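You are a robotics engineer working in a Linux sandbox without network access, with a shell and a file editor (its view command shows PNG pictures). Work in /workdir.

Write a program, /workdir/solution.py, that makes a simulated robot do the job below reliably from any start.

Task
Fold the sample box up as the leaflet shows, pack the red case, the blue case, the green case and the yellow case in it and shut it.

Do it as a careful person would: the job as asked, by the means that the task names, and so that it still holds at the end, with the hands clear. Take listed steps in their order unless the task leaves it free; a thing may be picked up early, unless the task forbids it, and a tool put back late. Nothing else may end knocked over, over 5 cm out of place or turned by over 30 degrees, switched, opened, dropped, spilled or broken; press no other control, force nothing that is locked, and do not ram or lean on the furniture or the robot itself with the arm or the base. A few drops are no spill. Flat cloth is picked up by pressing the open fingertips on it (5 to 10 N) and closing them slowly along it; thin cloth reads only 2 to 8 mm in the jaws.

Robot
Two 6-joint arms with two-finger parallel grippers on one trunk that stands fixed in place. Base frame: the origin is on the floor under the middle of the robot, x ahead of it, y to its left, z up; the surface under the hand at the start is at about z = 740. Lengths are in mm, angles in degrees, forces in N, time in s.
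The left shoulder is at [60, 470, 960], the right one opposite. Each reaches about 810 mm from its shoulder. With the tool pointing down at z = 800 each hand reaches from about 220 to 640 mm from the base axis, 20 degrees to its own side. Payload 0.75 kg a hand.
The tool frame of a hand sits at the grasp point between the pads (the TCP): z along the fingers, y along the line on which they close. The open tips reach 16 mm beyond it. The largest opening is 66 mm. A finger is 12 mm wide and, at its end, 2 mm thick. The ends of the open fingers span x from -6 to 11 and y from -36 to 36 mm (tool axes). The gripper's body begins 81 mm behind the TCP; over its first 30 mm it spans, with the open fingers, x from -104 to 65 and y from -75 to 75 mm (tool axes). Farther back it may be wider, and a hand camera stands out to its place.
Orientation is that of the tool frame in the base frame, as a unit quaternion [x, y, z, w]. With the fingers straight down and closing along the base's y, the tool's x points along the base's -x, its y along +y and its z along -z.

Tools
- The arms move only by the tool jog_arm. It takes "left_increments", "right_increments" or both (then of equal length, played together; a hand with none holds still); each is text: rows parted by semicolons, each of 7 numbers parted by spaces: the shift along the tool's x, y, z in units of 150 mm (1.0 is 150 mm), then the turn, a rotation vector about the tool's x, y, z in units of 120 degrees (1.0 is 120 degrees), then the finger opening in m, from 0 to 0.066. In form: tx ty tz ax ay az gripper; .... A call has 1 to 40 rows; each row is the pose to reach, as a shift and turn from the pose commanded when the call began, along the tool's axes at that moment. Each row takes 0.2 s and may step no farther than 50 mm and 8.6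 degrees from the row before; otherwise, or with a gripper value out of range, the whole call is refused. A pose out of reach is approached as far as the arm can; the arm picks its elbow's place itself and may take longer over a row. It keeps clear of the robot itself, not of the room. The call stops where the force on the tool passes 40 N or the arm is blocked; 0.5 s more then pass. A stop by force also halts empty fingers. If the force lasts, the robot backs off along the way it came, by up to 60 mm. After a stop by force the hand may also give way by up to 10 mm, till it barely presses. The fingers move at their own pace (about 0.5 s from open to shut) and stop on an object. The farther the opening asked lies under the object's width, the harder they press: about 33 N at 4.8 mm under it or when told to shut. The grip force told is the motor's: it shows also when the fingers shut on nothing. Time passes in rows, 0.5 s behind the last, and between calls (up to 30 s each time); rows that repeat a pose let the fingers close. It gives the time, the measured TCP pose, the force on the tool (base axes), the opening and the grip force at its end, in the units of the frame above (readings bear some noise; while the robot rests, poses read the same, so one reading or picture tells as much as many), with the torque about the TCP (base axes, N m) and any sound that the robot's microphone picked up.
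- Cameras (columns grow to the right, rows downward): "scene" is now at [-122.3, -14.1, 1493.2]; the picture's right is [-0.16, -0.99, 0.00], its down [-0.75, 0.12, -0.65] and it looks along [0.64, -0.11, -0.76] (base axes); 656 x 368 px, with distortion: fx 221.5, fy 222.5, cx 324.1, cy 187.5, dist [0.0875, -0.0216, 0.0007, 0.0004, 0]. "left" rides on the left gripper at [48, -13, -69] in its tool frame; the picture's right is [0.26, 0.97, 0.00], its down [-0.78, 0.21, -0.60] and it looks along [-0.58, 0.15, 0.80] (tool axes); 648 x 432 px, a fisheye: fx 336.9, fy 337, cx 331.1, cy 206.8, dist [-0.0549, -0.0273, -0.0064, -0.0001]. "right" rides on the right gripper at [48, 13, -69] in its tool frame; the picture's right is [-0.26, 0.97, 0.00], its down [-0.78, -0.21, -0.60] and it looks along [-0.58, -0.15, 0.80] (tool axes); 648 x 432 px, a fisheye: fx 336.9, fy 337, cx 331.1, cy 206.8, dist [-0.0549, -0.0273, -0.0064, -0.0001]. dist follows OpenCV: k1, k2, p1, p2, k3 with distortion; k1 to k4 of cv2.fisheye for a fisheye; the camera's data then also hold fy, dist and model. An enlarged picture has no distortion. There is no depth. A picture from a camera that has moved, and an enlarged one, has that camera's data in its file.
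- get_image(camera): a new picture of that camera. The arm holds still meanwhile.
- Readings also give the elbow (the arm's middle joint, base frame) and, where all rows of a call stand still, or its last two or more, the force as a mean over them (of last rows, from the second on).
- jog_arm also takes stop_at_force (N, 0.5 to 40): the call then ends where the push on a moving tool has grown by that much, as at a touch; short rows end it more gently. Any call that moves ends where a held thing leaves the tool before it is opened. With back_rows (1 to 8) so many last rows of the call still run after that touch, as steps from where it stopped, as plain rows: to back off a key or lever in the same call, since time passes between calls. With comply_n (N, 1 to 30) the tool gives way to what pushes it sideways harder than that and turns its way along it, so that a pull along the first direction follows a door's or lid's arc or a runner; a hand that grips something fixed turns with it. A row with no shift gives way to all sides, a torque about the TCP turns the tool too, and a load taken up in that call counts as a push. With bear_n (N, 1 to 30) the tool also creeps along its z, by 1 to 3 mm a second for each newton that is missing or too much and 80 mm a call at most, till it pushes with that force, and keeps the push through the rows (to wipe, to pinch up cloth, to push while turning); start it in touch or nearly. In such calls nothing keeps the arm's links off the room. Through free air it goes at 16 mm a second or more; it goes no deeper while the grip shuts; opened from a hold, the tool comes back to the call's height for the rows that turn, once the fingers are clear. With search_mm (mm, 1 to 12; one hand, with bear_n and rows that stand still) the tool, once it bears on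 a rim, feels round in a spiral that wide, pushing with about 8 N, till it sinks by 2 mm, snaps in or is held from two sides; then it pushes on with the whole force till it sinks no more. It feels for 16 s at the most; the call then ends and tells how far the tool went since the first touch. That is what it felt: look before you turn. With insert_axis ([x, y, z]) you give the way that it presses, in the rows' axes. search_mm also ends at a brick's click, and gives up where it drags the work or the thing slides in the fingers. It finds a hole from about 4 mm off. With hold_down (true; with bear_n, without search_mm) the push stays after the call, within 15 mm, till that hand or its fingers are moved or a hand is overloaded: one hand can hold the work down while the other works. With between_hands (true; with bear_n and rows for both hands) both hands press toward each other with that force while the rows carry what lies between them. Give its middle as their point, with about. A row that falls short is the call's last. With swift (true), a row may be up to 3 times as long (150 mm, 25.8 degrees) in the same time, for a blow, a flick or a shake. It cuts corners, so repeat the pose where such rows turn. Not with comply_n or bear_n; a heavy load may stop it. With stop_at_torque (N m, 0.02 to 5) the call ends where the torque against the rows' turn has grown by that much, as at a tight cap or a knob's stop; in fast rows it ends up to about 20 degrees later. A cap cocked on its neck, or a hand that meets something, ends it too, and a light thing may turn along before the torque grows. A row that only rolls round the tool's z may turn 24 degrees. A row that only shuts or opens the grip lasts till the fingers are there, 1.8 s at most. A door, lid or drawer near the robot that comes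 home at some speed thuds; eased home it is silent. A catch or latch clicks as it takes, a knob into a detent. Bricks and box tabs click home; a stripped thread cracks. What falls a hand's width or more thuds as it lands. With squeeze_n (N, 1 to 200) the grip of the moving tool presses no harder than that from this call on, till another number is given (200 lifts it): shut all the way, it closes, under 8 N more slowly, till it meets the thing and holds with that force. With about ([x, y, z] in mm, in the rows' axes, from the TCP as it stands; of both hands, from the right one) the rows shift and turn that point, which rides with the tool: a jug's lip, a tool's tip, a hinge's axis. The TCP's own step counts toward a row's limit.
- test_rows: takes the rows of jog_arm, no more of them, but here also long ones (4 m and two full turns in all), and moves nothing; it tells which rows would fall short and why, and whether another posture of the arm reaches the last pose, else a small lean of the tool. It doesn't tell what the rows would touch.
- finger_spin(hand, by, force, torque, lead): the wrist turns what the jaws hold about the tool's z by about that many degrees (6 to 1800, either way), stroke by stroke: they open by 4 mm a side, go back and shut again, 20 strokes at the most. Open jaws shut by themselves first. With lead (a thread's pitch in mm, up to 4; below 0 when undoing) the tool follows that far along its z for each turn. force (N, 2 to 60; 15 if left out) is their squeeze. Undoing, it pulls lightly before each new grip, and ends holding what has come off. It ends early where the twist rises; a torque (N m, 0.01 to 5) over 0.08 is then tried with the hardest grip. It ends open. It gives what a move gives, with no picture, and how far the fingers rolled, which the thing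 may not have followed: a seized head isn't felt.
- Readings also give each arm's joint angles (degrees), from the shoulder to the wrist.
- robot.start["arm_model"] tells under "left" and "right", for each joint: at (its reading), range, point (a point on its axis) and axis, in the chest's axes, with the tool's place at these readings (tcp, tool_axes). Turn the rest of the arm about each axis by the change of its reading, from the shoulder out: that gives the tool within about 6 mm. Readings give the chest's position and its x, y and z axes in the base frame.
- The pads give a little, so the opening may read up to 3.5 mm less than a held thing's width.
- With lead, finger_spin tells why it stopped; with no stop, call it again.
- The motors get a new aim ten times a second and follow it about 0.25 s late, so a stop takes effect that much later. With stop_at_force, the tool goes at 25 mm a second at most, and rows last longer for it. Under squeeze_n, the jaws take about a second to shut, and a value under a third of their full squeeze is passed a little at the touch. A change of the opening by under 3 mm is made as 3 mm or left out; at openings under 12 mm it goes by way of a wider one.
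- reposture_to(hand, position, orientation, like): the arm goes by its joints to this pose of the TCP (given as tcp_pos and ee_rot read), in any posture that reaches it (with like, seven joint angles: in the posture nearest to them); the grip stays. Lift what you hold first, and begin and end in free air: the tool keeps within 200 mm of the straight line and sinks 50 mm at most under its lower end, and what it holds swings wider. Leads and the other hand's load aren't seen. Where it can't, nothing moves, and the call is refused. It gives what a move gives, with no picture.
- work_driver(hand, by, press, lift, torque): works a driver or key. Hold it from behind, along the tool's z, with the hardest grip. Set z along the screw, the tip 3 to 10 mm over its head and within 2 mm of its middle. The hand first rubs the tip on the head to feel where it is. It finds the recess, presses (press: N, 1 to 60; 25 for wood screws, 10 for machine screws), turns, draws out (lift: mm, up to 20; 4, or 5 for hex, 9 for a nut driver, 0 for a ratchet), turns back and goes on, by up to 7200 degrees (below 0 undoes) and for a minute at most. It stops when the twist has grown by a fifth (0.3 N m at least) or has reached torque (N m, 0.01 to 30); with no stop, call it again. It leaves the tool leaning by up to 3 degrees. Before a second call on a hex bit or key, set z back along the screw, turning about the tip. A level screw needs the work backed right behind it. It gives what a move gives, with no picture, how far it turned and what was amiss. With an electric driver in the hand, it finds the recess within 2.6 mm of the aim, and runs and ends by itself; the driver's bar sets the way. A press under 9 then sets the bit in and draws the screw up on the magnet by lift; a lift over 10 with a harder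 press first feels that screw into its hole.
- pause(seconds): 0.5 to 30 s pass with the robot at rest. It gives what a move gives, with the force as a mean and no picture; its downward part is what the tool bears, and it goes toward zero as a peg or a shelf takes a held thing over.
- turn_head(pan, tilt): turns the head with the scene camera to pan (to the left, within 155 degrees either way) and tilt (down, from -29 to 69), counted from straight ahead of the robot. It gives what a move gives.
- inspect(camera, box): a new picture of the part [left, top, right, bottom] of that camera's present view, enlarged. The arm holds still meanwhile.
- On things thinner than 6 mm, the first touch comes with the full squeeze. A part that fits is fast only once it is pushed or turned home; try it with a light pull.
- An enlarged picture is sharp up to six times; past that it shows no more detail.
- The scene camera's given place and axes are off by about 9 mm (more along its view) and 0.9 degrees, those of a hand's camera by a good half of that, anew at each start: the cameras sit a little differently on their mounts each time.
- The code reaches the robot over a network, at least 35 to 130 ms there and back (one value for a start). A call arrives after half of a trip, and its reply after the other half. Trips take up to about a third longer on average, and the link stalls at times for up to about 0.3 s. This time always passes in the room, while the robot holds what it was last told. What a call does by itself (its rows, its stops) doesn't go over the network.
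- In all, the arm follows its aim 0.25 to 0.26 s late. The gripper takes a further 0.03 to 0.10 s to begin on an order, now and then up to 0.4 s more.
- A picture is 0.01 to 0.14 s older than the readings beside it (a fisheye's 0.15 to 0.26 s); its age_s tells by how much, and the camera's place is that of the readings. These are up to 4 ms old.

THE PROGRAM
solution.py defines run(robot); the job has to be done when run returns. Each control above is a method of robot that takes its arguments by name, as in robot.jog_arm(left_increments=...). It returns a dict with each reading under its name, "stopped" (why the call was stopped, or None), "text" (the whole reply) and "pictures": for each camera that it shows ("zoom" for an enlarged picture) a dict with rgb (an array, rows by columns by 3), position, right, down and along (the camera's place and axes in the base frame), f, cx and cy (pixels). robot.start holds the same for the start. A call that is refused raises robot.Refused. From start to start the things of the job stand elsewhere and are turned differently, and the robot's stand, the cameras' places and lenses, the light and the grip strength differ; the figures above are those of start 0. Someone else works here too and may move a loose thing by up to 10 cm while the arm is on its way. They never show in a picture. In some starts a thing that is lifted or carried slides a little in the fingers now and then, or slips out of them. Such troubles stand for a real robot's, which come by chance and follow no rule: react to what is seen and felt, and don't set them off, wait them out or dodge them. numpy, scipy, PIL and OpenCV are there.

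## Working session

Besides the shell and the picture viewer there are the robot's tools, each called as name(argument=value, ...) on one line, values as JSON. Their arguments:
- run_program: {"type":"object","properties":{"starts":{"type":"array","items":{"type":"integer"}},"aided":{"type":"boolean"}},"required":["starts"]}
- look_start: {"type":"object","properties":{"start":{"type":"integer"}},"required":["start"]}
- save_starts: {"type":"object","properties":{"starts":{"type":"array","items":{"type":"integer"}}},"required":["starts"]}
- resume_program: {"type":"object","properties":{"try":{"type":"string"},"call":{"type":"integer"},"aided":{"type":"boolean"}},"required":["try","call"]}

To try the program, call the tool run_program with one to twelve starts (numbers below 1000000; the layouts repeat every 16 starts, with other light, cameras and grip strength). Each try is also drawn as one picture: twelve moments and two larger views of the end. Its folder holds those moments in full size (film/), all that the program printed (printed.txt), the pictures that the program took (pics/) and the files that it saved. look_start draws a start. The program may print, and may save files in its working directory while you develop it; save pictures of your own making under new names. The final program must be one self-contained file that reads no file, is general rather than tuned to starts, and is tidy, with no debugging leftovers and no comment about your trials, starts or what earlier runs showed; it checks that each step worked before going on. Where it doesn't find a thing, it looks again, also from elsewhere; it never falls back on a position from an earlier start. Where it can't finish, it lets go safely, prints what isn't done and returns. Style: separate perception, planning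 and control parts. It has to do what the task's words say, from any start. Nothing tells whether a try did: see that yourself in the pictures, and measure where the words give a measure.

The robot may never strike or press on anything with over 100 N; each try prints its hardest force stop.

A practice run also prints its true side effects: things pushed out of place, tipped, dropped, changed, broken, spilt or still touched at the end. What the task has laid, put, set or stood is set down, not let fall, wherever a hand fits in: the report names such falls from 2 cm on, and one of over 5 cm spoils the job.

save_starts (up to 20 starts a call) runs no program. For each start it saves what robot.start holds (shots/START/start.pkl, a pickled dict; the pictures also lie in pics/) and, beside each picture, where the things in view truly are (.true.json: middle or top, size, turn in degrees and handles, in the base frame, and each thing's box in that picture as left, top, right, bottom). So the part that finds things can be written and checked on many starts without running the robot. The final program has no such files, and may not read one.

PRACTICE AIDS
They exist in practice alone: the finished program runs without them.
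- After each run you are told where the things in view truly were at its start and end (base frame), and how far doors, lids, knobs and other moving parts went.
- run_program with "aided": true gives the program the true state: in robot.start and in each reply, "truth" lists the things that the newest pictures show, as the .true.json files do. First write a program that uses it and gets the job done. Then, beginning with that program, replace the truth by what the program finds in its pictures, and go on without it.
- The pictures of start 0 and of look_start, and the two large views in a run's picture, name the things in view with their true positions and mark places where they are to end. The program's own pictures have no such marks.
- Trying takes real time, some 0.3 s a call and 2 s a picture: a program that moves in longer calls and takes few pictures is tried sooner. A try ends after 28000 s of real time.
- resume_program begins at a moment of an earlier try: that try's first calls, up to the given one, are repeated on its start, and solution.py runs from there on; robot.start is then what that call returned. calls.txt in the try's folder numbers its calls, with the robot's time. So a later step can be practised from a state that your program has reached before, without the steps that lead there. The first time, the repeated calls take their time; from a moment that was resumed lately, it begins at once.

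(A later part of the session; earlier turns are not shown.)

```bash
cd /workdir; cat src/control.py; cat src/track.py
```

```text
from track import *

# ======================================================================================
# Control
# ======================================================================================

HAND_DOWN = np.diag([-1.0, 1.0, -1.0])
PRESSED_IN = 0.6                # how much lower a fingertip reads when it presses hard


class Stopped(Failed):
    """The robot ended a move by itself."""


def tip_at(point, R, part=(0, 0, 0)):
    """The tool's pose with the middle of the tips (or a part beside it, in tool axes) at a point."""
    return pose(point, R) @ pose(-TIP - vec(*part))


def raised(T, mm):
    return pose((0, 0, mm)) @ T


def raised_to(T, height):
    return raised(T, max(0.0, height - apply(T, TIP)[2]))


class Hand:
    """One arm: what it was told, what it reads, and how its joints trail their command."""

    def __init__(self, name, start, estimate):
        self.name, self.estimate = name, estimate
        self.command = self.goal = None
        self.grip = WIDE_OPEN
        self.trim = np.zeros((2, 6))        # learnt lag of each joint, turning down and up
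        self.sense = np.zeros(6)            # which way each joint last turned
        self.force = np.zeros(3)
        self.touches = 0
        self.take(start)

    def take(self, reply):
        self.read = tool_reading(reply, self.name)
        self.width = reply[self.name + "_grip_width"]
        self.felt = vec(*reply[self.name + "_contact_force"])

    @property
    def tool(self):
        return self.estimate.tool(self.name, self.read)

    @property
    def tip(self):
        return apply(self.tool, TIP)

    def commands(self, steps):
        """The poses to command so that the tool goes through these (pose, force) steps, in spite of
        its sag and of the dead band of its joints."""
        q_now = joints_for(self.name, self.read if self.force @ self.force < 1 else self.read_goal)
        commands, self.turned = [], np.zeros(6, bool)
        for tool, force in steps:
            q = self.estimate.joints(self.name, tool)
            frames = joint_frames(self.name, q)
            sag, band = sag_and_friction(frames)
            push = JOINT_GIVE * joint_torques(frames, apply(tool, TIP), force)
            bearing_down = (np.abs(push) > 0.3) & (force @ force > 50)
            moves = np.abs(q - q_now) > np.where(bearing_down, 0.6, 0.05)
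            self.sense = np.where(moves, np.sign(q - q_now), np.where(bearing_down, np.sign(push), self.sense))
            self.turned |= moves
            q_now = np.where(moves, q, q_now)
            lag = self.sense * band * np.where(bearing_down, 0.5, 1) + np.where(self.sense > 0, self.trim[1], self.trim[0])
            commands.append(tool_at(self.name, q - sag + lag + push))
        self.read_goal = tool_at(self.name, q)
        return commands

    def slacken(self):
        """After a stop the arm is told to stay where it is."""
        q = joints_for(self.name, self.read)
        self.command = tool_at(self.name, q - sag_and_friction(joint_frames(self.name, q))[0])
        self.goal, self.force = self.tool, np.zeros(3)

    def feel_table(self):
        """While the tip presses on flat card: learn by how much its height is off."""
        miss = self.tip[2] - apply(self.goal, TIP)[2] + PRESSED_IN
        if abs(miss) < (2.5 if self.touches else 7):
            self.touches += 1
            self.estimate.lift[self.name] -= miss * max(1 / self.touches, 0.4)

    def learn(self):
        """After a free move: take part of what each joint fell short into its lag."""
        short = self.estimate.joints(self.name, self.goal) - joints_for(self.name, self.read)
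        for j in np.flatnonzero(self.turned & (np.abs(short) < 1.5)):
            row = int(self.sense[j] > 0)
            gain = 0.6 if short[j] * self.sense[j] > 0 else 0.3
            self.trim[row, j] = np.clip(self.trim[row, j] + gain * short[j], -0.6, 0.6)


class Way:
    """A waypoint: the tool's pose, the opening (None: as before), the force to push with at the tip, the pace
    in mm a row, the rows to rest there, and whether the opening is asked for at once instead of bit by bit."""

    def __init__(self, tool, grip=None, force=(0, 0, 0), pace=20.0, rest=0, snap=False):
        self.tool, self.grip, self.force, self.pace, self.rest, self.snap = tool, grip, vec(*force), pace, rest, snap

    def seen_from(self, T):
        return Way(T @ self.tool, self.grip, T[:3, :3] @ self.force, self.pace, self.rest, self.snap)


class Motion:
    """Moves one or both hands through waypoints given as true poses."""

    def __init__(self, robot, estimate):
        self.robot = robot
        self.hands = {name: Hand(name, robot.start, estimate) for name in SIDE}
        self.clicks = 0

    def take(self, reply):
        for hand in self.hands.values():
            hand.take(reply)
        self.reply = reply
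        self.clicks += (reply.get("heard") or "").count("click")
        return reply

    def pause(self, seconds):
        self.take(self.robot.pause(seconds=seconds))

    def command(self, name, tool):
        """Command a pose outright."""
        orientation = Rotation.from_matrix(tool[:3, :3]).as_quat().tolist()
        if self.take(self.robot.reposture_to(hand=name, position=tool[:3, 3].tolist(), orientation=orientation))["stopped"]:
            self.halt(self.reply["stopped"])
        self.hands[name].command = tool

    def halt(self, reason):
        for hand in self.hands.values():
            hand.slacken()
        raise Stopped(reason)

    def reposture(self, name, tool):
        self.command(name, tool)
        self.hands[name].goal, self.hands[name].force = self.hands[name].tool, np.zeros(3)

    def steps(self, paths):
        """Cut waypoints, played together, into rows of (pose, force, opening) for each hand."""
        last = {n: Way(self.hands[n].goal, self.hands[n].grip, self.hands[n].force) for n in paths}
        rows = {n: [] for n in paths}
        for ways in zip(*paths.values()):
            count = 1
            for name, way in zip(paths, ways):
                mm, degrees = gap_between(last[name].tool, way.tool)
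                count = max(count, int(np.ceil(max(mm / way.pace, degrees / min(6.0, way.pace * 0.6)))))
            rest = max(way.rest for way in ways)
            for name, way in zip(paths, ways):
                a = last[name]
                grip = a.grip if way.grip is None else way.grip
                for k in range(1, count + rest + 1):
                    f = min(k / count, 1.0)
                    tool = blend(a.tool @ pose(TIP), way.tool @ pose(TIP), f) @ pose(-TIP)
                    rows[name].append((tool, a.force + f * (way.force - a.force), a.grip + max(f, way.snap) * (grip - a.grip)))
                last[name] = Way(way.tool, grip, way.force)
        return rows

    def run(self, paths, free=False, carrying=False, **options):
        """paths: for each hand that moves, its waypoints. free: nothing is touched at their end."""
        rows = self.steps(paths)
        poses, grips = {}, {}
        for name, steps in rows.items():
            hand = self.hands[name]
            poses[name] = hand.commands([step[:2] for step in steps])
            grips[name] = [step[2] for step in steps]
            hand.goal, hand.force = steps[-1][:2]
        self.play(poses, grips, options, carrying)
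        for name in paths if free else ():
            hand = self.hands[name]
            if (vec(*gap_between(hand.goal, hand.tool)) > (16, 4)).any():
                print("   RESYNC", name, gap_between(hand.goal, hand.tool))  # dev
                self.command(name, hand.command)
            hand.learn()

    def play(self, poses, grips, options, carrying=False):
        """Send commanded poses, with rows put in where a step would be too long. Card that slips from
        between the fingers ends a call and slackens both arms; the rest is then sent again."""
        todo = [{name: (poses[name][k], grips[name][k]) for name in poses} for k in range(len(next(iter(poses.values()))))]
        while todo:
            rows, last = [], {name: self.hands[name].command for name in poses}
            for step in todo:
                gaps = np.array([gap_between(last[name], step[name][0]) for name in poses])
                count = int(np.ceil(max((gaps / (45.0, 8.0)).max(), 1e-6)))
                rows += [{name: (blend(last[name], step[name][0], i / count), step[name][1]) for name in poses}
                         for i in range(1, count + 1)]
                last = {name: step[name][0] for name in poses}
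            batch, texts = rows[:40], {}
            for name in poses:
                hand = self.hands[name]
                numbers = [np.r_[nudge_of(inverse(hand.command) @ row[name][0]) / ([150] * 3 + [120] * 3),
                                 np.clip(row[name][1], 0, WIDE_OPEN) / 1000] for row in batch]
                texts[name + "_increments"] = ";".join(" ".join("%.6f" % v for v in row) for row in numbers)
                hand.command, hand.grip = batch[-1][name]
            stopped = self.take(self.robot.jog_arm(**texts, **options))["stopped"]
            if "out of reach" in self.reply["text"]:
                stopped = "a pose was out of reach"
                print([l for l in self.reply["text"].split("\n") if "out of reach" in l])  # dev
            todo = rows[40:]
            if stopped:
                if carrying or "left the tool" not in stopped:
                    self.halt(stopped)
                print("   (", stopped, ")")  # dev
                done = re.search(r"row (\d+)", stopped)
                done = int(done.group(1)) if done else len(batch)
                for name in sorted(SIDE, key=lambda n: n in poses):
                    self.command(name, rows[done - 1][name][0] if name in poses else self.hands[name].command)
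                todo = rows[done:]

    def move(self, name, *ways, free=False, **options):
        self.run({name: list(ways)}, free, **options)

    def settle(self, name, tolerance=1.0, tries=4, **options):
        """Close in on the goal in free air."""
        hand = self.hands[name]
        for _ in range(tries):
            if np.linalg.norm(hand.tip - apply(hand.goal, TIP)) < tolerance:
                break
            self.move(name, Way(hand.goal), free=True, **options)
from vision import *


def make_corners():
    """All corners of the outlines at both faces of the card: their panel's number and place, and for
    each side of an outline its corner numbers, its outward normal and the hinge that it lies on, if any."""
    panel, corners, sides = [], [], []
    for number, (name, (parent, _, _, outline)) in enumerate(PANELS.items()):
        first, count = len(corners), len(outline)
        corners += [(*p, z) for z in (0, CARD) for p in outline]
        panel += [number] * 2 * count
        for i in range(count):
            j = (i + 1) % count
            middle, n = (outline[i] + outline[j]) / 2, unit(outline[j] - outline[i])[::-1] * (1, -1)
            n = -n if inside_polygon(outline, middle + 0.3 * n) else n
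            beside = [other for other in PANELS if inside_polygon(PANELS[other][3], middle + 1.8 * n)]
            hinge = next((name if other == parent else other for other in beside if other == parent or PANELS[other][0] == name), None)
            sides.append((number, first + vec(i, j, j + count, i + count).astype(int), (*n, 0), hinge))
    return np.array(panel), np.array(corners), sides


CORNER_PANEL, CORNER_AT, SIDES = make_corners()
SIDE_PANEL, SIDE_CORNERS, SIDE_NORMAL = (np.array([side[k] for side in SIDES]) for k in range(3))
FIRST_CORNER = np.searchsorted(CORNER_PANEL, range(len(PANELS) + 1))
SIDES_OF = [np.flatnonzero(SIDE_PANEL == k) for k in range(len(PANELS))]


def painting_order(points, pixels, stack, facing):
    """The panels from the hindmost on. facing: for each, 1 if its inner face is seen, else -1."""
    first = FIRST_CORNER[:-1]
    height = (points @ stack[:, :3, 2].T - (stack[:, :3, 2] * stack[:, :3, 3]).sum(1) - CARD / 2) * facing
    behind, before = np.maximum.reduceat(height, first) < 3.2, np.minimum.reduceat(height, first) > -3.2
    low, high = np.minimum.reduceat(pixels, first), np.maximum.reduceat(pixels, first)
    hides = ~behind & ~before.T & (low[:, None] < high).all(2) & (high[:, None] > low).all(2)
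    order, left = [], list(np.argsort(-np.add.reduceat(points[:, 2], first) / np.diff(FIRST_CORNER)))
    count = hides.sum(1)
    while left:
        order.append(min(left, key=count.__getitem__))
        left.remove(order[-1])
        count = count - hides[:, order[-1]]
    return order


def draw_box(picture, to_camera, angles, shape, scale):
    """An image with two channels: where the picture would show card, and where edges."""
    stack = to_camera @ np.array(list(panel_poses(angles).values()))
    points = np.einsum("nij,nj->ni", stack[CORNER_PANEL, :3, :3], CORNER_AT) + stack[CORNER_PANEL, :3, 3]
    pixels = np.rint(((project(picture, points) + 0.5) * scale - 0.5) * 16).astype(np.int32)
    facing = -np.sign((stack[:, :3, 2] * points[FIRST_CORNER[:-1]]).sum(1))
    turned = (np.einsum("nij,nj->ni", stack[SIDE_PANEL, :3, :3], SIDE_NORMAL) * points[SIDE_CORNERS[:, 0]]).sum(1) < 0
    image = np.zeros((*shape, 2), np.uint8)
    for k in painting_order(points, pixels, stack, facing):
        near = slice(2, 4) if facing[k] > 0 else slice(0, 2)
        cv2.fillPoly(image, [pixels[SIDE_CORNERS[SIDES_OF[k], 3 * (facing[k] > 0)]]], (255, 0), cv2.LINE_8, 4)
        for i in SIDES_OF[k]:
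            hinge = SIDES[i][3]
            edge = 255 if hinge is None else min(abs(angles[hinge]), 90) * (0.7 if facing[k] > 0 else 1.8)
            if turned[i]:
                cv2.fillConvexPoly(image, pixels[SIDE_CORNERS[i]], (255, 255 * (hinge is None)), cv2.LINE_8, 4)
            if edge > 20:
                cv2.line(image, *pixels[SIDE_CORNERS[i, near]].tolist(), (255, edge), 1, cv2.LINE_8, 4)
        if k == 0 and facing[0] > 0:
            for slot in SLOTS:
                at = project(picture, apply(stack[0], np.c_[slot, np.full(4, CARD)]))
                cv2.fillConvexPoly(image, np.rint(((at + 0.5) * scale - 0.5) * 16).astype(np.int32), (0, 255), cv2.LINE_8, 4)
    return image


def card_evidence(rgb, clear):
    """For each pixel, how much it speaks for card, and for an edge."""
    rgb = cv2.GaussianBlur(rgb.astype("f4"), (0, 0), 0.6)
    hue, saturation, value = cv2.split(cv2.cvtColor(rgb, cv2.COLOR_RGB2HSV))
    brown = (np.abs(hue - 31) < 15) & (saturation < 0.7)
    card = value[brown & (saturation > 0.34) & (clear > 0)]
    if len(card) < 500:
        return np.zeros((*clear.shape, 2), "f4")
    lit, around = np.percentile(card, 85), np.ones((5, 5))
    other = ((value > 0.55 * lit) & (saturation < 0.25)) | ((value > 0.35 * lit) & (saturation > 0.33) & ~brown)
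    tone = (rgb[..., 0] - rgb[..., 2]) / lit
    least = np.percentile(tone[clear > 0], 20) + 0.05
    low, high = cv2.erode(tone, around), cv2.dilate(tone, around)
    card = np.where(low < least, (tone - np.maximum(least, low + 0.3 * (high - low))) / np.maximum((high - low) / 3, 0.03), 1)
    slope = np.hypot(cv2.Sobel(value, -1, 1, 0), cv2.Sobel(value, -1, 0, 1)) / 8 / (cv2.dilate(value, around) + 0.3 * lit)
    evidence = np.dstack([np.where(other, -0.7, np.clip(card, -1, 1)), 3 * (slope / (slope + 0.05) - 0.3)])
    return (evidence * clear[..., None]).astype("f4")


# A state of the fit: the box's x, y and yaw, its hinge angles, and for each hand how its camera is off its reading.
FOLDS = slice(3, 3 + len(HINGES))
OFFSET = {hand: slice(FOLDS.stop + 6 * k, FOLDS.stop + 6 * k + 6) for k, hand in enumerate(SIDE)}
AXES = np.eye(FOLDS.stop + 12)
HINGE_RANGE = {hinge: (-30, 140) if "ear" in hinge else (-1, 125) for hinge in HINGES}


def folding(**degrees):
    return sum(AXES[3 + HINGES.index(hinge)] * value for hinge, value in degrees.items())


def with_angles(state, angles):
    return state + folding(**{hinge: angle - state @ folding(**{hinge: 1}) for hinge, angle in angles.items()})


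def state_corners(state):
    """The corners of the box in the base frame."""
    poses = panel_poses(dict(zip(HINGES, state[FOLDS])))
    return apply(on_table(*state[:3]), fold_points(poses, CORNER_PANEL, CORNER_AT))


BOX_STEPS = [AXES[0], AXES[1], 0.4 * AXES[2], 0.4 * AXES[2] + 0.6 * AXES[0]]
HINGE_STEPS = ([folding(**{hinge: 0.4 if hinge in ("back", "lid") else 1.3}) for hinge in HINGES]
               + [folding(front=1, top=-1), folding(top=4, inner=-4), folding(back=1, lid=-1.3), folding(lid=0.4, flap=-1.5)])
OFFSET_COST = np.r_[np.zeros(FOLDS.stop), [0, 0, 15, 0, 0, 1000] * 2]
LOWEST, HIGHEST = (vec(*[bound] * 3, *(HINGE_RANGE[hinge][k] for hinge in HINGES), *[bound] * 12) for k, bound in enumerate((-1e4, 1e4)))


class View:
    """A picture of the box, as evidence at full and at half size."""

    def __init__(self, name, picture, camera, gains, clear, points):
        self.name, self.camera, self.scores = name, camera, {}
        pixels = project(picture, apply(inverse(camera), points))
        left, top = np.clip(pixels.min(0) - 30, 0, np.array(clear.shape[::-1]) - 40).astype(int)
        width, height = 2 * (np.maximum(np.minimum(pixels.max(0) + 30, clear.shape[::-1]) - (left, top), 40).astype(int) // 2)
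        part = np.s_[top:top + height, left:left + width]
        self.picture = dict(picture, cx=picture["cx"] - left, cy=picture["cy"] - top)
        self.evidence = {1: card_evidence(picture["rgb"] * gains, clear)[part] / 255}
        self.evidence[0.5] = 4 * cv2.resize(self.evidence[1], None, fx=0.5, fy=0.5, interpolation=cv2.INTER_AREA)

    def draw(self, state, scale=1):
        camera = self.camera @ nudge(state[OFFSET[self.name]]) if self.name in OFFSET else self.camera
        return draw_box(self.picture, inverse(camera) @ on_table(*state[:3]), dict(zip(HINGES, state[FOLDS])),
                        self.evidence[scale].shape[:2], scale)

    def score(self, state, scale):
        key = (scale, *state[:FOLDS.stop], *state[OFFSET.get(self.name, slice(0))])
        if key not in self.scores:
            self.scores[key] = np.dot(self.draw(state, scale).ravel().astype("f4"), self.evidence[scale].ravel())
        return self.scores[key]


class BoxFit:
    """Finds the state of the box whose drawings agree best with the views."""

    def __init__(self, views, before):
        self.views, self.before = views, before
        offsets = [AXES[OFFSET[view.name]] for view in views if view.name in OFFSET]
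        self.aim_steps = [step for axes in offsets for step in 0.12 * axes[3:5]]
        self.range_steps = [step for axes in offsets for step in (2 * axes[2], 0.3 * axes[5])]

    def score(self, state, scale):
        change = np.minimum(3 * np.abs(state - self.before)[FOLDS], 100).sum()
        return sum(view.score(state, scale) for view in self.views) - change - state ** 2 @ OFFSET_COST

    def climb(self, state, steps, sizes, scale):
        best = self.score(state, scale)
        for size, step in itertools.product(sizes, steps):
            for sign in (size, -size):
                start = best
                while True:
                    trial = np.clip(state + sign * step, LOWEST, HIGHEST)
                    score = self.score(trial, scale)
                    if score <= best:
                        break
                    state, best = trial, score
                if best > start:
                    break
        return state

    def best(self, states):
        return max(states, key=lambda state: self.score(state, 0.5))

    def aim(self, state):
        """The same state, with the hands' cameras set so that they show the box where it is."""
        state = self.climb(state, self.aim_steps, (6, 3, 1.5), 0.5)
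        return self.climb(state, self.aim_steps + self.range_steps, (1.5, 0.8, 0.4), 1)

    def place(self, state):
        """The same box where it lies now."""
        state = self.climb(state, BOX_STEPS, (24, 8, 3), 0.5)
        return self.climb(state, self.aim_steps + BOX_STEPS, (1.5, 0.8, 0.4), 1)

    def solve(self, guesses, hinges):
        state = self.best([self.climb(guess, BOX_STEPS, (24, 8, 3), 0.5) for guess in guesses])
        state = self.climb(state, self.aim_steps + BOX_STEPS, (3, 1.5), 0.5)
        for hinge in hinges:
            state = self.best([state] + [with_angles(state, {hinge: a}) for a in np.arange(*HINGE_RANGE[hinge], 4)])
        moving = (np.abs(state) > 2) + folding(**dict.fromkeys(hinges, 1))
        steps = [step for step in HINGE_STEPS if np.any(step * moving)] + self.aim_steps + BOX_STEPS + self.range_steps
        return self.climb(self.climb(state, steps, (3, 1.5), 0.5), steps, (1.5, 0.8, 0.8, 0.4, 0.4), 1)


ROLLED = {"front": 89, "top": 89, "inner": 90, "front ear+": 90, "front ear-": 90, "side+": 89, "side-": 89}
LID_IN = {"back": 89, "back ear+": 90, "back ear-": 90, "wing+": 91, "wing-": 91}
STAGES = {"side": [20, 80], "ear": [85], "wing": [22, 95], "flap": [22, 65],
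          "front": [dict(front=0, top=8, inner=4), dict(front=48, top=52, inner=10), dict(front=70, top=60, inner=60), ROLLED],
          "back": [dict(back=6, lid=0), dict(back=40, lid=0), dict(back=55, lid=45), dict(LID_IN, lid=68), dict(LID_IN, lid=92, flap=84)]}


def likely_states(state, hinge):
    """The state as it was, and as work on a hinge may have left it."""
    stages = next((stages for key, stages in STAGES.items() if hinge.rstrip("+-").endswith(key)), [])
    return [state] + [with_angles(state, stage if isinstance(stage, dict) else {hinge: stage}) for stage in stages]
```

```bash
cd /workdir/runs; ls 135_start96 135_start96/film; ls 135_start96/pics | wc -l; head -3 135_start96/calls.txt | cut -c1-300; cat 135_start96/printed.txt; wc -l 135_start*/calls.txt; cat ../dev/look.py; ls ../dev
```

```text
135_start96:
calls.txt
film
film.png
pics
printed.txt
solution.py

135_start96/film:
00_0s.png
01_45s.png
02_114s.png
03_184s.png
04_304s.png
05_480s.png
06_743s.png
07_921s.png
08_1148s.png
09_1423s.png
10_1856s.png
11_2289s.png
564
1 2.8 s reposture_to
2 5.4 s reposture_to
3 6.6 s turn_head
Stopped: the front wall is not locked. Not done: front, red, blue, green, yellow, checking the cases, wing-, wing+, flap, checking the cases again, lid.
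   868 135_start100/calls.txt
   965 135_start101/calls.txt
   809 135_start102/calls.txt
   929 135_start103/calls.txt
   433 135_start104/calls.txt
   815 135_start111/calls.txt
  1088 135_start96/calls.txt
   830 135_start97/calls.txt
   832 135_start98/calls.txt
   494 135_start99/calls.txt
  8063 total
from data import *
def views_of(run,n):
    D,m,g=load(run); out=[]
    grp=[d for d in D if n-2<=d['n']<=n]
    for d in grp:
        e=est_of(run,d); e.offsets=d['offsets']; p=pic(d); cam=e.camera(d['cam'],p)
        cases=[apply(c,case_block(0,22,44)) for c in d['cases'].values()]
        st=e.state; pts=np.vstack([state_corners(s) for s in (likely_states(st,d['hinges'][0]) if d['hinges'] else [st])])
        out.append((View(d['cam'],p,cam,g[d['cam']],clear_view(p,cam,d['solids']+cases,4),pts),d,st,p))
    return out
def render(V,state,p):
    im=V.draw(state); ev=V.evidence[1]*255
    l,t=int(round(p['cx']-V.picture['cx'])),int(round(p['cy']-V.picture['cy']))
    rgb=p['rgb'][t:t+ev.shape[0],l:l+ev.shape[1]].copy(); rgb=(255*(rgb/255)**.7).astype('u1')
    o=rgb.copy(); o[im[...,1]>60]=(0,255,255)
    e=np.dstack([np.clip(ev[...,0]*127+127,0,255)]*3).astype('u1')
    return o,e
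if __name__=='__main__':
    run=sys.argv[1]; ims=[]
    for n in map(int,sys.argv[2:]):
        vs=views_of(run,n); st=vs[0][2]; d=vs[0][1]
        fit=BoxFit([v[0] for v in vs],st); s=fit.solve(likely_states(st,d['hinges'][0]),d['hinges'])
        tr=fit.place(with_angles(s,d['angles']))
        print(n,s[:3],{k:round(a) for k,a in zip(HINGES,s[FOLDS]) if k in('back','lid','flap')},fit.score(s,1),tr[:3],{k:round(a) for k,a in d['angles'].items() if k in('back','lid','flap')},fit.score(tr,1))
        for V,d,_,p in vs:
            a,e=render(V,s,p); b,_=render(V,tr,p); ims+=[label(a,'fit %d'%n),label(b,'true'),e]
    sheet(ims,'/workdir/look.png',3,(520,380))
__pycache__
a1.pkl
a1.py
a2.py
a3.py
a4.py
a5.py
base.py
brief.py
c1.py
crease.py
crk.py
data.py
dr79.pkl
drawn.py
e1.py
e2.py
e3.py
e4.py
flat.py
full.py
g1.py
harness.py
k1.py
kin.py
log.sh
look.py
p1.py
q1.py
r1.py
r2.py
r3.py
r4.py
r5.py
r6.py
s1.py
slides.py
sub.py
sum.py
t1.py
t2.py
t3.py
t4.pkl
t4.py
t5.py
t6.py
t7.py
tumble.py
v1.py
v2.py
valid_004_start10_left.png
valid_004_start10_right.png
valid_004_start26_left.png
valid_004_start26_right.png
```

```bash
cd /workdir; grep -n "def roll_strokes" -A75 src/plan.py; grep -n "def roll_task" -A12 src/plan.py; grep -n "def locking_runs" -A30 src/plan.py; grep -n "def clamp_strokes" -A30 src/plan.py
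```

```text
291:def roll_strokes(front, top, inner):
292-    """Stand the front wall up, from the table or from where it has sprung back to. Then either crease its top,
293-    by a push close to it, or roll the inner wall over with the inner finger while the outer one backs the
294-    front wall."""
295-    for hand, along, lean, flip in variants((0,), (0, 15, -15)):
296-        def shut(point, push=0.0):
297-            return Way(jaws(point, -1, -50, 0, flip, lean), 0, (-push, 0, 0), 6)
298-
299-        def behind(angles, radius, force=0.0, least=0.0, off=0.0, pace=4, rest=0, inward=2.0):
300-            wall, total = angles[0], sum(angles)
301-            slope = np.interp(total, (160, 180, 202, 225, 243), (50, 37, 20, 6, 0))
302-            point = on_inner_wall(*angles, radius) + off * vec(sin(total), -cos(total))
303-            opening = np.clip((CARD / 2 + 2 + off - point @ (sin(wall), -cos(wall))) / sin(wall + slope), least, 64)
304-            push = np.minimum(ry(-total) @ (0, 0, force), (-min(force, inward), 0, 0))
305-            return Way(jaws(point, -1, -slope, opening, flip, lean), opening, push, pace, rest)
306-        least = 48 * (top + inner < 100)
307-        if front < 20:
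308-            end = on_inner_wall(0, 1, 14, INNER_H)
309-            hover = shut((end[0] + 8, 11))
310-            stand = [shut((end[0] + 8, 1.5))] + [
311-                shut(on_inner_wall(*angles, INNER_H) - grip * vec(sin(26), cos(26)), 1.5) for angles, grip in
312-                (((0, 1, 14), end[1] - 1), ((6, 5, 22), 13), ((14, 10, 28), 15), ((30, 10, 30), 16))]
313-            stand += [behind((a, 16, 16), r, 3, w, pace=6) for a, r, w in ((45, 28, 12), (60, 25, 24), (75, 22, 36), (90, 20, 36))]
314-        else:
315-            hover = behind((front, top, inner), 26, 0, least, 13)
316-            stand = [behind((a, top, inner), 26, 3, least, pace=6) for a in np.linspace(front, 90, 5)]
317-        bend = max(inner, 8) + 8
318-        yield Stroke(hand, crease_frame("front", along), cost=abs(lean), hover=[hover], stand=stand,
319-                     crease=[behind((90, a, bend), r, force, w, pace=3, rest=1, inward=a / 12) for a, r, force, w in
320-                             ((30, 20, 8, 36), (45, 19, 8, 36), (60, 16, 9, 34), (74, 13, 11, 0), (88, 11, 13, 0), (100, 11, 16, 0))
321-                             if a > top],
322-                     back=[behind((a, t, bend - 8), r, 0, 36, off, 8) for a, t, r, off in ((90, 70, 13, 0), (70, 57, 20, 3), (50, 57, 26, 13))],
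323-                     roll=[behind((90, t, i), r, force, w, pace=3) for t, i, r, force, w in
324-                           ((78, 10, 27, 5, 48), (92, 14, 28, 7, 42), (97, 28, 30, 10, 0), (97, 42, 32, 7, 0), (97, 56, 35, 6, 0))
325-                           if t + i > top + inner + 8],
326-                     swing=[Way(jaws((x, 12 + 0.12 * (x + 23.5)), -1, slope, 3.5 - x, flip, lean), 3.5 - x - squeeze, pace=1.5)
327-                            for x, slope, squeeze in ((-23.5, 4, 0), (-18, 7, 6), (-13, 7, 6))],
328-                     **locking_runs(flip, lean))
329-
330-
331-def ridge_strokes():
332-    """Press the top of the rolled wall down, with the edges of both fingertips across it."""
333-    for hand, along, lean, flip in variants((0, -30, 30), (0, 10, -10)):
334-        R = rx(lean) @ rz(90 * flip) @ HAND_DOWN
335-        T = tip_at((along, -WALL_V + 4.5, WALL_H + CARD), R)
336-        yield Stroke(hand, cost=abs(lean) + abs(along) / 3, hover=[Way(raised(T, 14), 20)],
337-                     press=[Way(T, force=(0, 0, -force), pace=4, rest=3) for force in (10, 22, 31)],
338-                     leave=[Way(T, pace=4), Way(raised(T, 25))])
339-
340-
341-def lift_strokes(flap, angle=30):
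342-    """Pinch the standing lid flap and raise the lid by it, so that the back wall stays off the table."""
343-    for hand, along, lean, flip in variants((0, -45, 45), (0, 15, -15)):
344-        def at(back, opening, up=0.0):
345-            frame = crease_frame("flap", along, {"back": back})
346-            point = (ry(-flap) @ (20 + up, 0, -opening / 2))[::2]
347-            T = frame @ jaws(point, 1, flap - 90, opening, flip, lean)
348-            return inverse(crease_frame("flap", along)) @ T
349-        yield Stroke(hand, crease_frame("flap", along), cost=abs(lean) + abs(along) / 9,
350-                     hover=[Way(at(0, 36, 26), 36)],
351-                     pinch=[Way(at(0, 36), pace=10), Way(at(0, CARD), 0, rest=3)],
352-                     lift=[Way(at(a, CARD), pace=12) for a in (angle / 3, angle / 1.5, angle, angle / 1.5, angle * 0.42)],
353-                     leave=[Way(at(angle * 0.42, 30), 30, rest=1), Way(at(angle * 0.42, 30, 35))])
354-
355-
356-def behind_lid(back, lid, radius):
357-    """In the back wall's crease frame: (x, z) of a point on the outside of the lid."""
358-    return (ry(-back) @ (WALL_H, 0, 0) + ry(-back - lid) @ (radius, 0, -CARD / 2))[::2]
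359-
360-
361-def back_strokes(start, end=94):
362-    """Slip the lower finger under the lid's end and raise it till the back wall stands."""
363-    reach = FLAP_V - WALL_V
364-    low = 0.38 * (reach * sin(start) - 3)
365-    for hand, along, lean, flip in variants((0, -30, 30), (0, 15, -15)):
366-        def at(point, back, push=0.0, pace=15):
696:def roll_task(front=0, top=0, inner=0):
697-    return Task(roll_strokes(front, top, inner), clamp_strokes(), gap=8)
698-
699-
700-@functools.cache
701-def lid_task():
702-    return Task(lid_strokes(), wall_strokes())
271:def locking_runs(flip, lean):
272-    """Pinch the front wall and the inner wall at their foot and get the tabs into their slots: by dragging
273-    the inner wall down with the grip eased, or by rocking the hand so that the inner finger sinks."""
274-    def at(z, grip, down=0.0, tilt=0.0, **how):
275-        return Way(jaws((-4.2, z), 0, tilt, 0, flip, lean), grip, (0, 0, -down), **how)
276-    return dict(pinch=[at(16, 0, pace=1.5, rest=3, snap=True)],
277-                again=[at(14, 22, rest=2, snap=True), at(12, 22, 3, pace=2, rest=1), at(12, 0, 3, rest=4, snap=True)],
278-                drag=[at(16, 0, 6, pace=1, rest=5), at(14, 0, 14, pace=1, rest=2), at(12, 0, 22, pace=1, rest=2)],
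279-                rock=[at(16, 18, 2, rest=2, snap=True), at(16, 18, tilt=-7, pace=3, rest=1), at(16, 0, tilt=-7, rest=4, snap=True),
280-                      at(16, 0, 4, -2, pace=3), at(16, 0, 4, 14, pace=3, rest=1)],
281-                leave=[at(14, 14, rest=2, snap=True), at(14, 28, rest=2), at(62, 28, pace=12)])
282-
283-
284-def pinch_strokes():
285-    for hand, along, lean, flip in variants((0,), (0, 15, -15)):
286-        runs = locking_runs(flip, lean)
287-        yield Stroke(hand, crease_frame("front", along), cost=abs(lean), hover=runs["leave"][-1:],
288-                     reach=[Way(runs["pinch"][0].tool, 28, pace=10)], **runs)
289-
290-
291-def roll_strokes(front, top, inner):
292-    """Stand the front wall up, from the table or from where it has sprung back to. Then either crease its top,
293-    by a push close to it, or roll the inner wall over with the inner finger while the outer one backs the
294-    front wall."""
295-    for hand, along, lean, flip in variants((0,), (0, 15, -15)):
296-        def shut(point, push=0.0):
297-            return Way(jaws(point, -1, -50, 0, flip, lean), 0, (-push, 0, 0), 6)
298-
299-        def behind(angles, radius, force=0.0, least=0.0, off=0.0, pace=4, rest=0, inward=2.0):
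300-            wall, total = angles[0], sum(angles)
301-            slope = np.interp(total, (160, 180, 202, 225, 243), (50, 37, 20, 6, 0))
440:def clamp_strokes(force=22):
441-    """Pinch a side at its foot so that it stands upright, and press the box on the table."""
442-    for side in ("side+", "side-"):
443-        for hand, (along, away), flip in itertools.product(SIDE, ((45, 0), (34, 15), (18, 28)), (1, -1)):
444-            lean = -away if "+" in side else away
445-
446-            def at(x, z, opening):
447-                return jaws((x, z), -1, 3, opening, flip, lean)
448-            yield Stroke(hand, crease_frame(side, along), cost=abs(lean) / 3,
449-                         hover=[Way(at(-8, 52, 36), 36)],
450-                         reach=[Way(at(-8, 4, 36), pace=10)],
451-                         pinch=[Way(at(-CARD / 2, 4, CARD), 0, pace=4, rest=4)],
452-                         press=[Way(at(-CARD / 2, CARD / 2, CARD), force=(0, 0, -force), pace=4, rest=1)],
453-                         leave=[Way(at(-CARD / 2, 5, CARD), pace=4), Way(at(-8, 6, 20), 20, rest=1),
454-                                Way(at(-8, 52, 20), pace=12)])
455-
456-
457-CASE_LEANS = (0, 10, -10, 20, -20, 30, -30, 40, -40, 50, -50)
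458-
459-
460-def case_grip(lean):
461-    """The tool in a case's frame, closing along its x."""
462-    return tip_at((0, 0, 5 + TIP_HALF_WIDTH * abs(sin(lean))), leaning(90, lean))
463-
464-
465-def packed_pose(colour):
466-    return pose((*CASE_SPOTS[colour], CARD))
467-
468-
469-def put_strokes(colour, hand):
470-    for lean, yaw in itertools.product(CASE_LEANS[:5], (0, 180)):
```

View /workdir/runs/135_start101/film.png

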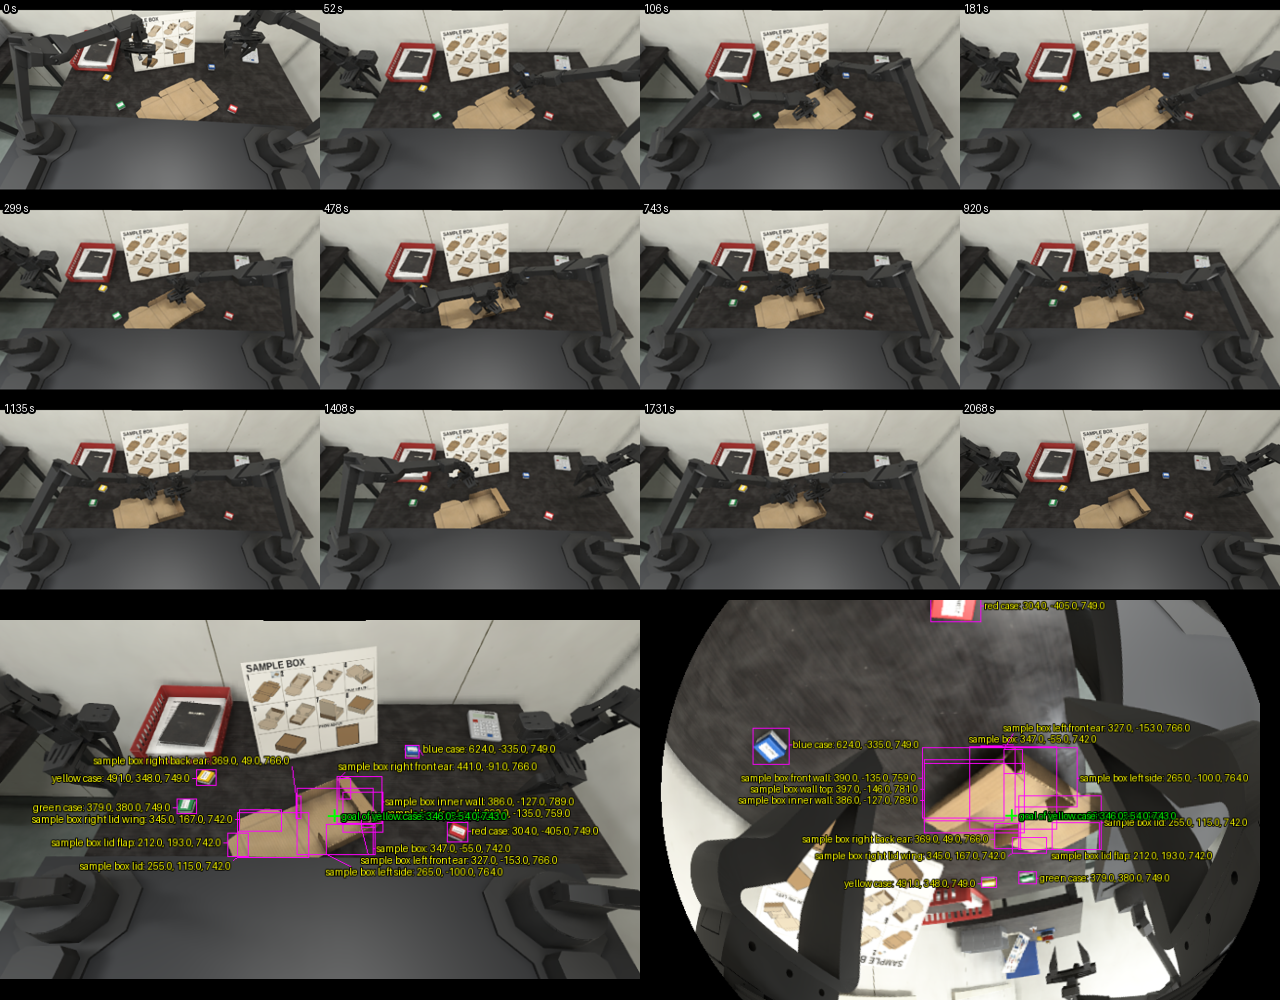

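```bash
cd /workdir/runs; ls 135_start101/pics | sed -n '1,6p;300,330p'; awk '{print $4}' 135_start101/calls.txt | sort | uniq -c; sed -n 250,420p 135_start101/calls.txt | cut -c1-110 | awk '{printf "%s:%s:%s  ", $1,$2,substr($4,1,4); if (NF>4) printf "[%s]", $0; }'
```

```text
000_left.json
000_left.png
000_right.json
000_right.png
000_scene.json
000_scene.png
559_zoom.png
569_zoom.json
569_zoom.png
590_zoom.json
590_zoom.png
591_zoom.json
591_zoom.png
592_zoom.json
592_zoom.png
593_zoom.json
593_zoom.png
596_zoom.json
596_zoom.png
597_zoom.json
597_zoom.png
606_zoom.json
606_zoom.png
621_zoom.json
621_zoom.png
622_zoom.json
622_zoom.png
623_zoom.json
623_zoom.png
624_zoom.json
624_zoom.png
627_zoom.json
627_zoom.png
628_zoom.json
628_zoom.png
639_zoom.json
639_zoom.png
     12 get_image
    226 inspect
    677 jog_arm
      7 pause
     42 reposture_to
      1 turn_head
250:452.8:jog_  251:452.9:insp  252:453.0:insp  253:454.0:jog_  254:455.4:jog_  255:459.6:jog_  256:459.7:insp  257:460.6:jog_  258:461.4:jog_  259:462.2:jog_  260:463.0:jog_  261:463.8:jog_  262:471.3:jog_  263:477.9:paus  264:481.9:jog_  265:487.5:jog_  266:488.9:jog_  267:497.2:jog_  268:497.3:insp  269:497.4:insp  270:497.6:insp  271:498.4:insp  272:507.8:jog_  273:509.2:jog_  274:509.3:insp  275:509.4:insp  276:510.4:jog_  277:511.2:jog_  278:512.0:jog_  279:512.8:jog_  280:513.7:jog_  281:515.1:jog_  282:518.4:jog_  283:518.5:insp  284:519.4:jog_  285:520.2:jog_  286:521.0:jog_  287:521.8:jog_  288:522.7:jog_  289:530.5:jog_  290:537.1:paus  291:541.3:jog_  292:545.8:jog_  293:547.2:jog_  294:555.8:jog_  295:557.2:jog_  296:557.4:insp  297:557.5:insp  298:557.6:insp  299:558.6:insp  300:565.1:jog_  301:565.2:insp  302:565.4:insp  303:566.3:jog_  304:567.2:jog_  305:568.1:jog_  306:568.9:jog_  307:569.8:jog_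  308:571.2:jog_  309:579.2:jog_  310:579.3:insp  311:580.2:jog_  312:581.0:jog_  313:588.9:jog_  314:595.5:paus  315:599.8:jog_  316:603.8:jog_  317:605.2:jog_  318:610.9:jog_  319:611.0:insp  320:611.1:insp  321:611.2:insp  322:612.2:insp  323:616.7:jog_  324:616.8:insp  325:616.9:insp  326:617.9:jog_  327:618.7:jog_  328:619.5:jog_  329:620.3:jog_  330:621.1:jog_  331:622.5:jog_  332:623.9:jog_  333:624.7:jog_  334:625.5:jog_  335:627.2:jog_  336:632.4:jog_  337:635.0:jog_  338:637.2:jog_  339:641.7:jog_  340:641.8:insp  341:641.9:insp  342:642.0:insp  343:643.4:insp  344:652.2:jog_  345:652.3:insp  346:652.4:insp  347:653.4:jog_  348:654.2:jog_  349:655.1:jog_  350:656.7:jog_  351:659.2:jog_  352:660.5:jog_  353:665.0:jog_  354:665.1:insp  355:666.0:jog_  356:672.0:jog_  357:679.2:jog_  358:682.8:paus  359:686.5:jog_  360:691.2:jog_  361:693.4:jog_  362:702.2:jog_  363:703.4:jog_  364:703.5:insp  365:703.6:insp  366:703.7:insp  367:705.3:insp  368:714.1:jog_  369:714.2:insp  370:714.4:insp  371:715.3:jog_  372:716.9:jog_  373:719.4:jog_  374:720.6:jog_  375:725.3:jog_  376:725.4:insp  377:726.3:jog_  378:727.1:jog_  379:727.9:jog_  380:728.7:jog_  381:729.5:jog_  382:732.3:jog_  383:739.0:jog_  384:742.5:jog_  385:743.4:repo  386:744.2:repo  387:747.1:jog_  388:750.5:jog_  389:756.9:jog_  390:763.9:jog_  391:766.9:jog_  392:771.3:jog_  393:773.7:jog_  394:782.3:jog_  395:782.4:insp  396:782.5:insp  397:782.7:insp  398:784.4:insp  399:793.2:jog_  400:793.3:insp  401:793.4:insp  402:794.4:jog_  403:795.2:jog_  404:796.0:jog_  405:796.8:jog_  406:797.7:jog_  407:799.3:jog_  408:801.8:jog_  409:803.0:jog_  410:807.7:jog_  411:807.8:insp  412:808.6:jog_  413:811.7:jog_  414:814.9:jog_  415:818.2:jog_  416:819.0:repo  417:819.9:repo  418:822.7:jog_  419:826.1:jog_  420:833.0:jog_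  
```

```bash
cd /workdir; diff -u src_132 src_135 -x __pycache__ | grep -v "^ " | cut -c1-190; echo ======; diff -u src_124/plan.py src_132/plan.py | grep -v "^ " | cut -c1-190
```

```text
diff -u -x __pycache__ src_132/skills.py src_135/skills.py
--- src_132/skills.py	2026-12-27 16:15:39.962877411 +0000
+++ src_135/skills.py	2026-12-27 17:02:50.707385786 +0000
@@ -23,6 +23,7 @@
+        self.drawings = []
@@ -50,23 +51,27 @@
+        """Find the flat blank, whichever way round it lies. The head stays where it has seen it from."""
-        self.robot.turn_head(pan=0, tilt=55)
-        self.overview = self.picture("scene")
-        place = find_blank(self.overview, est.camera("scene", self.overview), self.solids())
-        est.reset(est.BOX, place, (30, 30, 5))
-        zoom = self.zoom(self.corners(), 10)
-        fits = []
+        prior = est.x.copy(), est.cov.copy()
-        state = est.x.copy(), est.cov.copy()
-        for guess in (place, vec(*apply(on_table(*place), 2 * middle)[:2], wrap(place[2] + 180))):
-            est.x, est.cov = state[0].copy(), state[1].copy()
-            est.reset(est.BOX, guess, (30, 30, 5))
-            fits.append((est.see_box("scene", zoom, self.solids(), (20, 14, 10, 6, 4, 3, 3)), est.x, est.cov))
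-        print("blank", place, [int(f[0][0]) for f in fits])  # dev
-        _, est.x, est.cov = max(fits, key=lambda f: f[0][0])
-        self.gains["scene"] = colour_gains(zoom, est.camera("scene", zoom), est.box)
-        self.first_yaw = est.x[est.BOX][2]
+        for pan, tilt in ((0, 55), (0, 48), (15, 55), (-15, 55)):
+            est.x, est.cov = prior[0].copy(), prior[1].copy()
+            self.robot.turn_head(pan=pan, tilt=tilt)
+            self.overview = self.picture("scene")
+            place = find_blank(self.overview, est.camera("scene", self.overview), self.solids())
+            est.reset(est.BOX, place, (30, 30, 5))
+            zoom = self.zoom(self.corners(), 10)
+            for guess in (place, vec(*apply(on_table(*place), 2 * middle)[:2], wrap(place[2] + 180))):
+                est.x, est.cov = prior[0].copy(), prior[1].copy()
+                est.reset(est.BOX, guess, (30, 30, 5))
+                fitting, _ = est.see_box("scene", zoom, self.solids(), (20, 14, 10, 6, 4, 3, 3))
+                print("blank", place, fitting)  # dev
+                if fitting > 130:
+                    self.gains["scene"] = colour_gains(zoom, est.camera("scene", zoom), est.box)
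+                    self.first_yaw = est.x[est.BOX][2]
+                    return
+        raise Failed("the flat box is not to be seen")
@@ -80,12 +85,15 @@
+            card = card_evidence(picture["rgb"] * self.gains["scene"], clear)[..., 0] > 0
+            self.drawings = find_drawings(picture, camera, card, self.room.distances)
-        cases = [apply(case, case_block(0, 22, 44)) for case in self.room.cases.values()]
-        return View(name, picture, camera, self.gains[name], clear_view(picture, camera, self.solids() + cases, 4), points)
+        hiding = self.solids() + [apply(case, case_block(0, 22, 44)) for case in self.room.cases.values()]
+        hiding += self.drawings if name == "scene" else []
+        return View(name, picture, camera, self.gains[name], clear_view(picture, camera, hiding, 4), points)
@@ -155,7 +163,8 @@
-        """Look at the flat blank from several sides, to learn where the hand and its camera truly are."""
+        """Look at the flat blank from several sides, to learn where the hand and its camera truly are.
+        False if the pictures do not match."""
@@ -176,20 +185,28 @@
-        if matched < 2:
-            raise Failed(f"the {hand} hand's camera does not find the box")
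+        return matched >= 2
+        """Find the blank and calibrate both hands on it; all over again if it is moved meanwhile."""
+        est = self.estimate
+        prior = est.x.copy(), est.cov.copy()
-        self.find_box()
-        self.look_at_table()
-        for hand in SIDE:
-            self.calibrate(hand)
-        self.room.distances = None
-        self.look_at_table()
-        state = self.estimate.state
-        self.estimate.state = BoxFit([self.view(hand, state_corners(state)) for hand in SIDE], state).aim(state)
+        for _ in range(4):
+            est.x, est.cov, self.gains, self.room = prior[0].copy(), prior[1].copy(), {}, Room(None, {})
+            self.find_box()
+            self.look_at_table()
+            calibrated = all(self.calibrate(hand) for hand in SIDE)
+            state = est.state
+            moved = BoxFit([self.view("scene", state_corners(state))], state).place(state) - state
+            print("moved", calibrated, moved[:3])  # dev
+            if calibrated and np.abs(moved[:3]) @ (1, 1, 3) < 12:
+                self.room.distances = None
+                self.look_at_table()
+                est.state = BoxFit([self.view(hand, state_corners(state)) for hand in SIDE], state).aim(state)
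+                return
+        raise Failed("the hands' cameras do not find the box")
@@ -599,14 +616,16 @@
-        """Bring the lid to where the edge of its flap is just above the front wall."""
-        for _ in range(5):
+        """Bring the lid to where the edge of its flap is just above the front wall: a few mm down at the most."""
+        start, lowered = hand.goal, 0.0
+        for _ in range(4):
-            if abs(short) < 1.3:
+            before, lowered = lowered, np.clip(lowered + 1.3 * short, 0, 9)
+            if abs(short) < 1.3 or lowered == before:
-            self.motion.move(hand.name, Way(raised(hand.goal, -np.clip(1.3 * short, -6, 6)), force=hand.force, pace=2))
+            self.motion.move(hand.name, Way(raised(start, -lowered), force=hand.force, pace=2))
diff -u -x __pycache__ src_132/vision.py src_135/vision.py
--- src_132/vision.py	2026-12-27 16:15:39.962550741 +0000
+++ src_135/vision.py	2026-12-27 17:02:50.706248215 +0000
@@ -479,3 +479,12 @@
+
+
+def find_drawings(picture, camera, card, distances):
+    """The patches on the things that stand on the table where the picture seems to show card, such as
+    the leaflet's drawings: as outlines on the table that cover the same pixels."""
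+    card = cv2.remap(card.astype(np.uint8), table_view(picture, camera, MAP_X, MAP_Y, TABLE_Z), None, cv2.INTER_NEAREST)
+    outlines, _ = cv2.findContours(card * (distances < 0), cv2.RETR_EXTERNAL, cv2.CHAIN_APPROX_SIMPLE)
+    return [np.c_[MAP_X[cells[:, 0, 1]], MAP_Y[cells[:, 0, 0]], np.full(len(cells), TABLE_Z)]
+            for cells in outlines if cv2.contourArea(cells) > 20]
======
--- src_124/plan.py	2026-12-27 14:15:07.881133007 +0000
+++ src_132/plan.py	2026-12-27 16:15:39.962811771 +0000
@@ -296,12 +296,12 @@
-        def behind(angles, radius, force=0.0, least=0.0, off=0.0, pace=4, rest=0):
+        def behind(angles, radius, force=0.0, least=0.0, off=0.0, pace=4, rest=0, inward=2.0):
-            push = np.minimum(ry(-total) @ (0, 0, force), (-min(force, 2), 0, 0))
+            push = np.minimum(ry(-total) @ (0, 0, force), (-min(force, inward), 0, 0))
@@ -316,7 +316,7 @@
-                     crease=[behind((90, a, bend), r, force, w, pace=3, rest=1) for a, r, force, w in
+                     crease=[behind((90, a, bend), r, force, w, pace=3, rest=1, inward=a / 12) for a, r, force, w in
```

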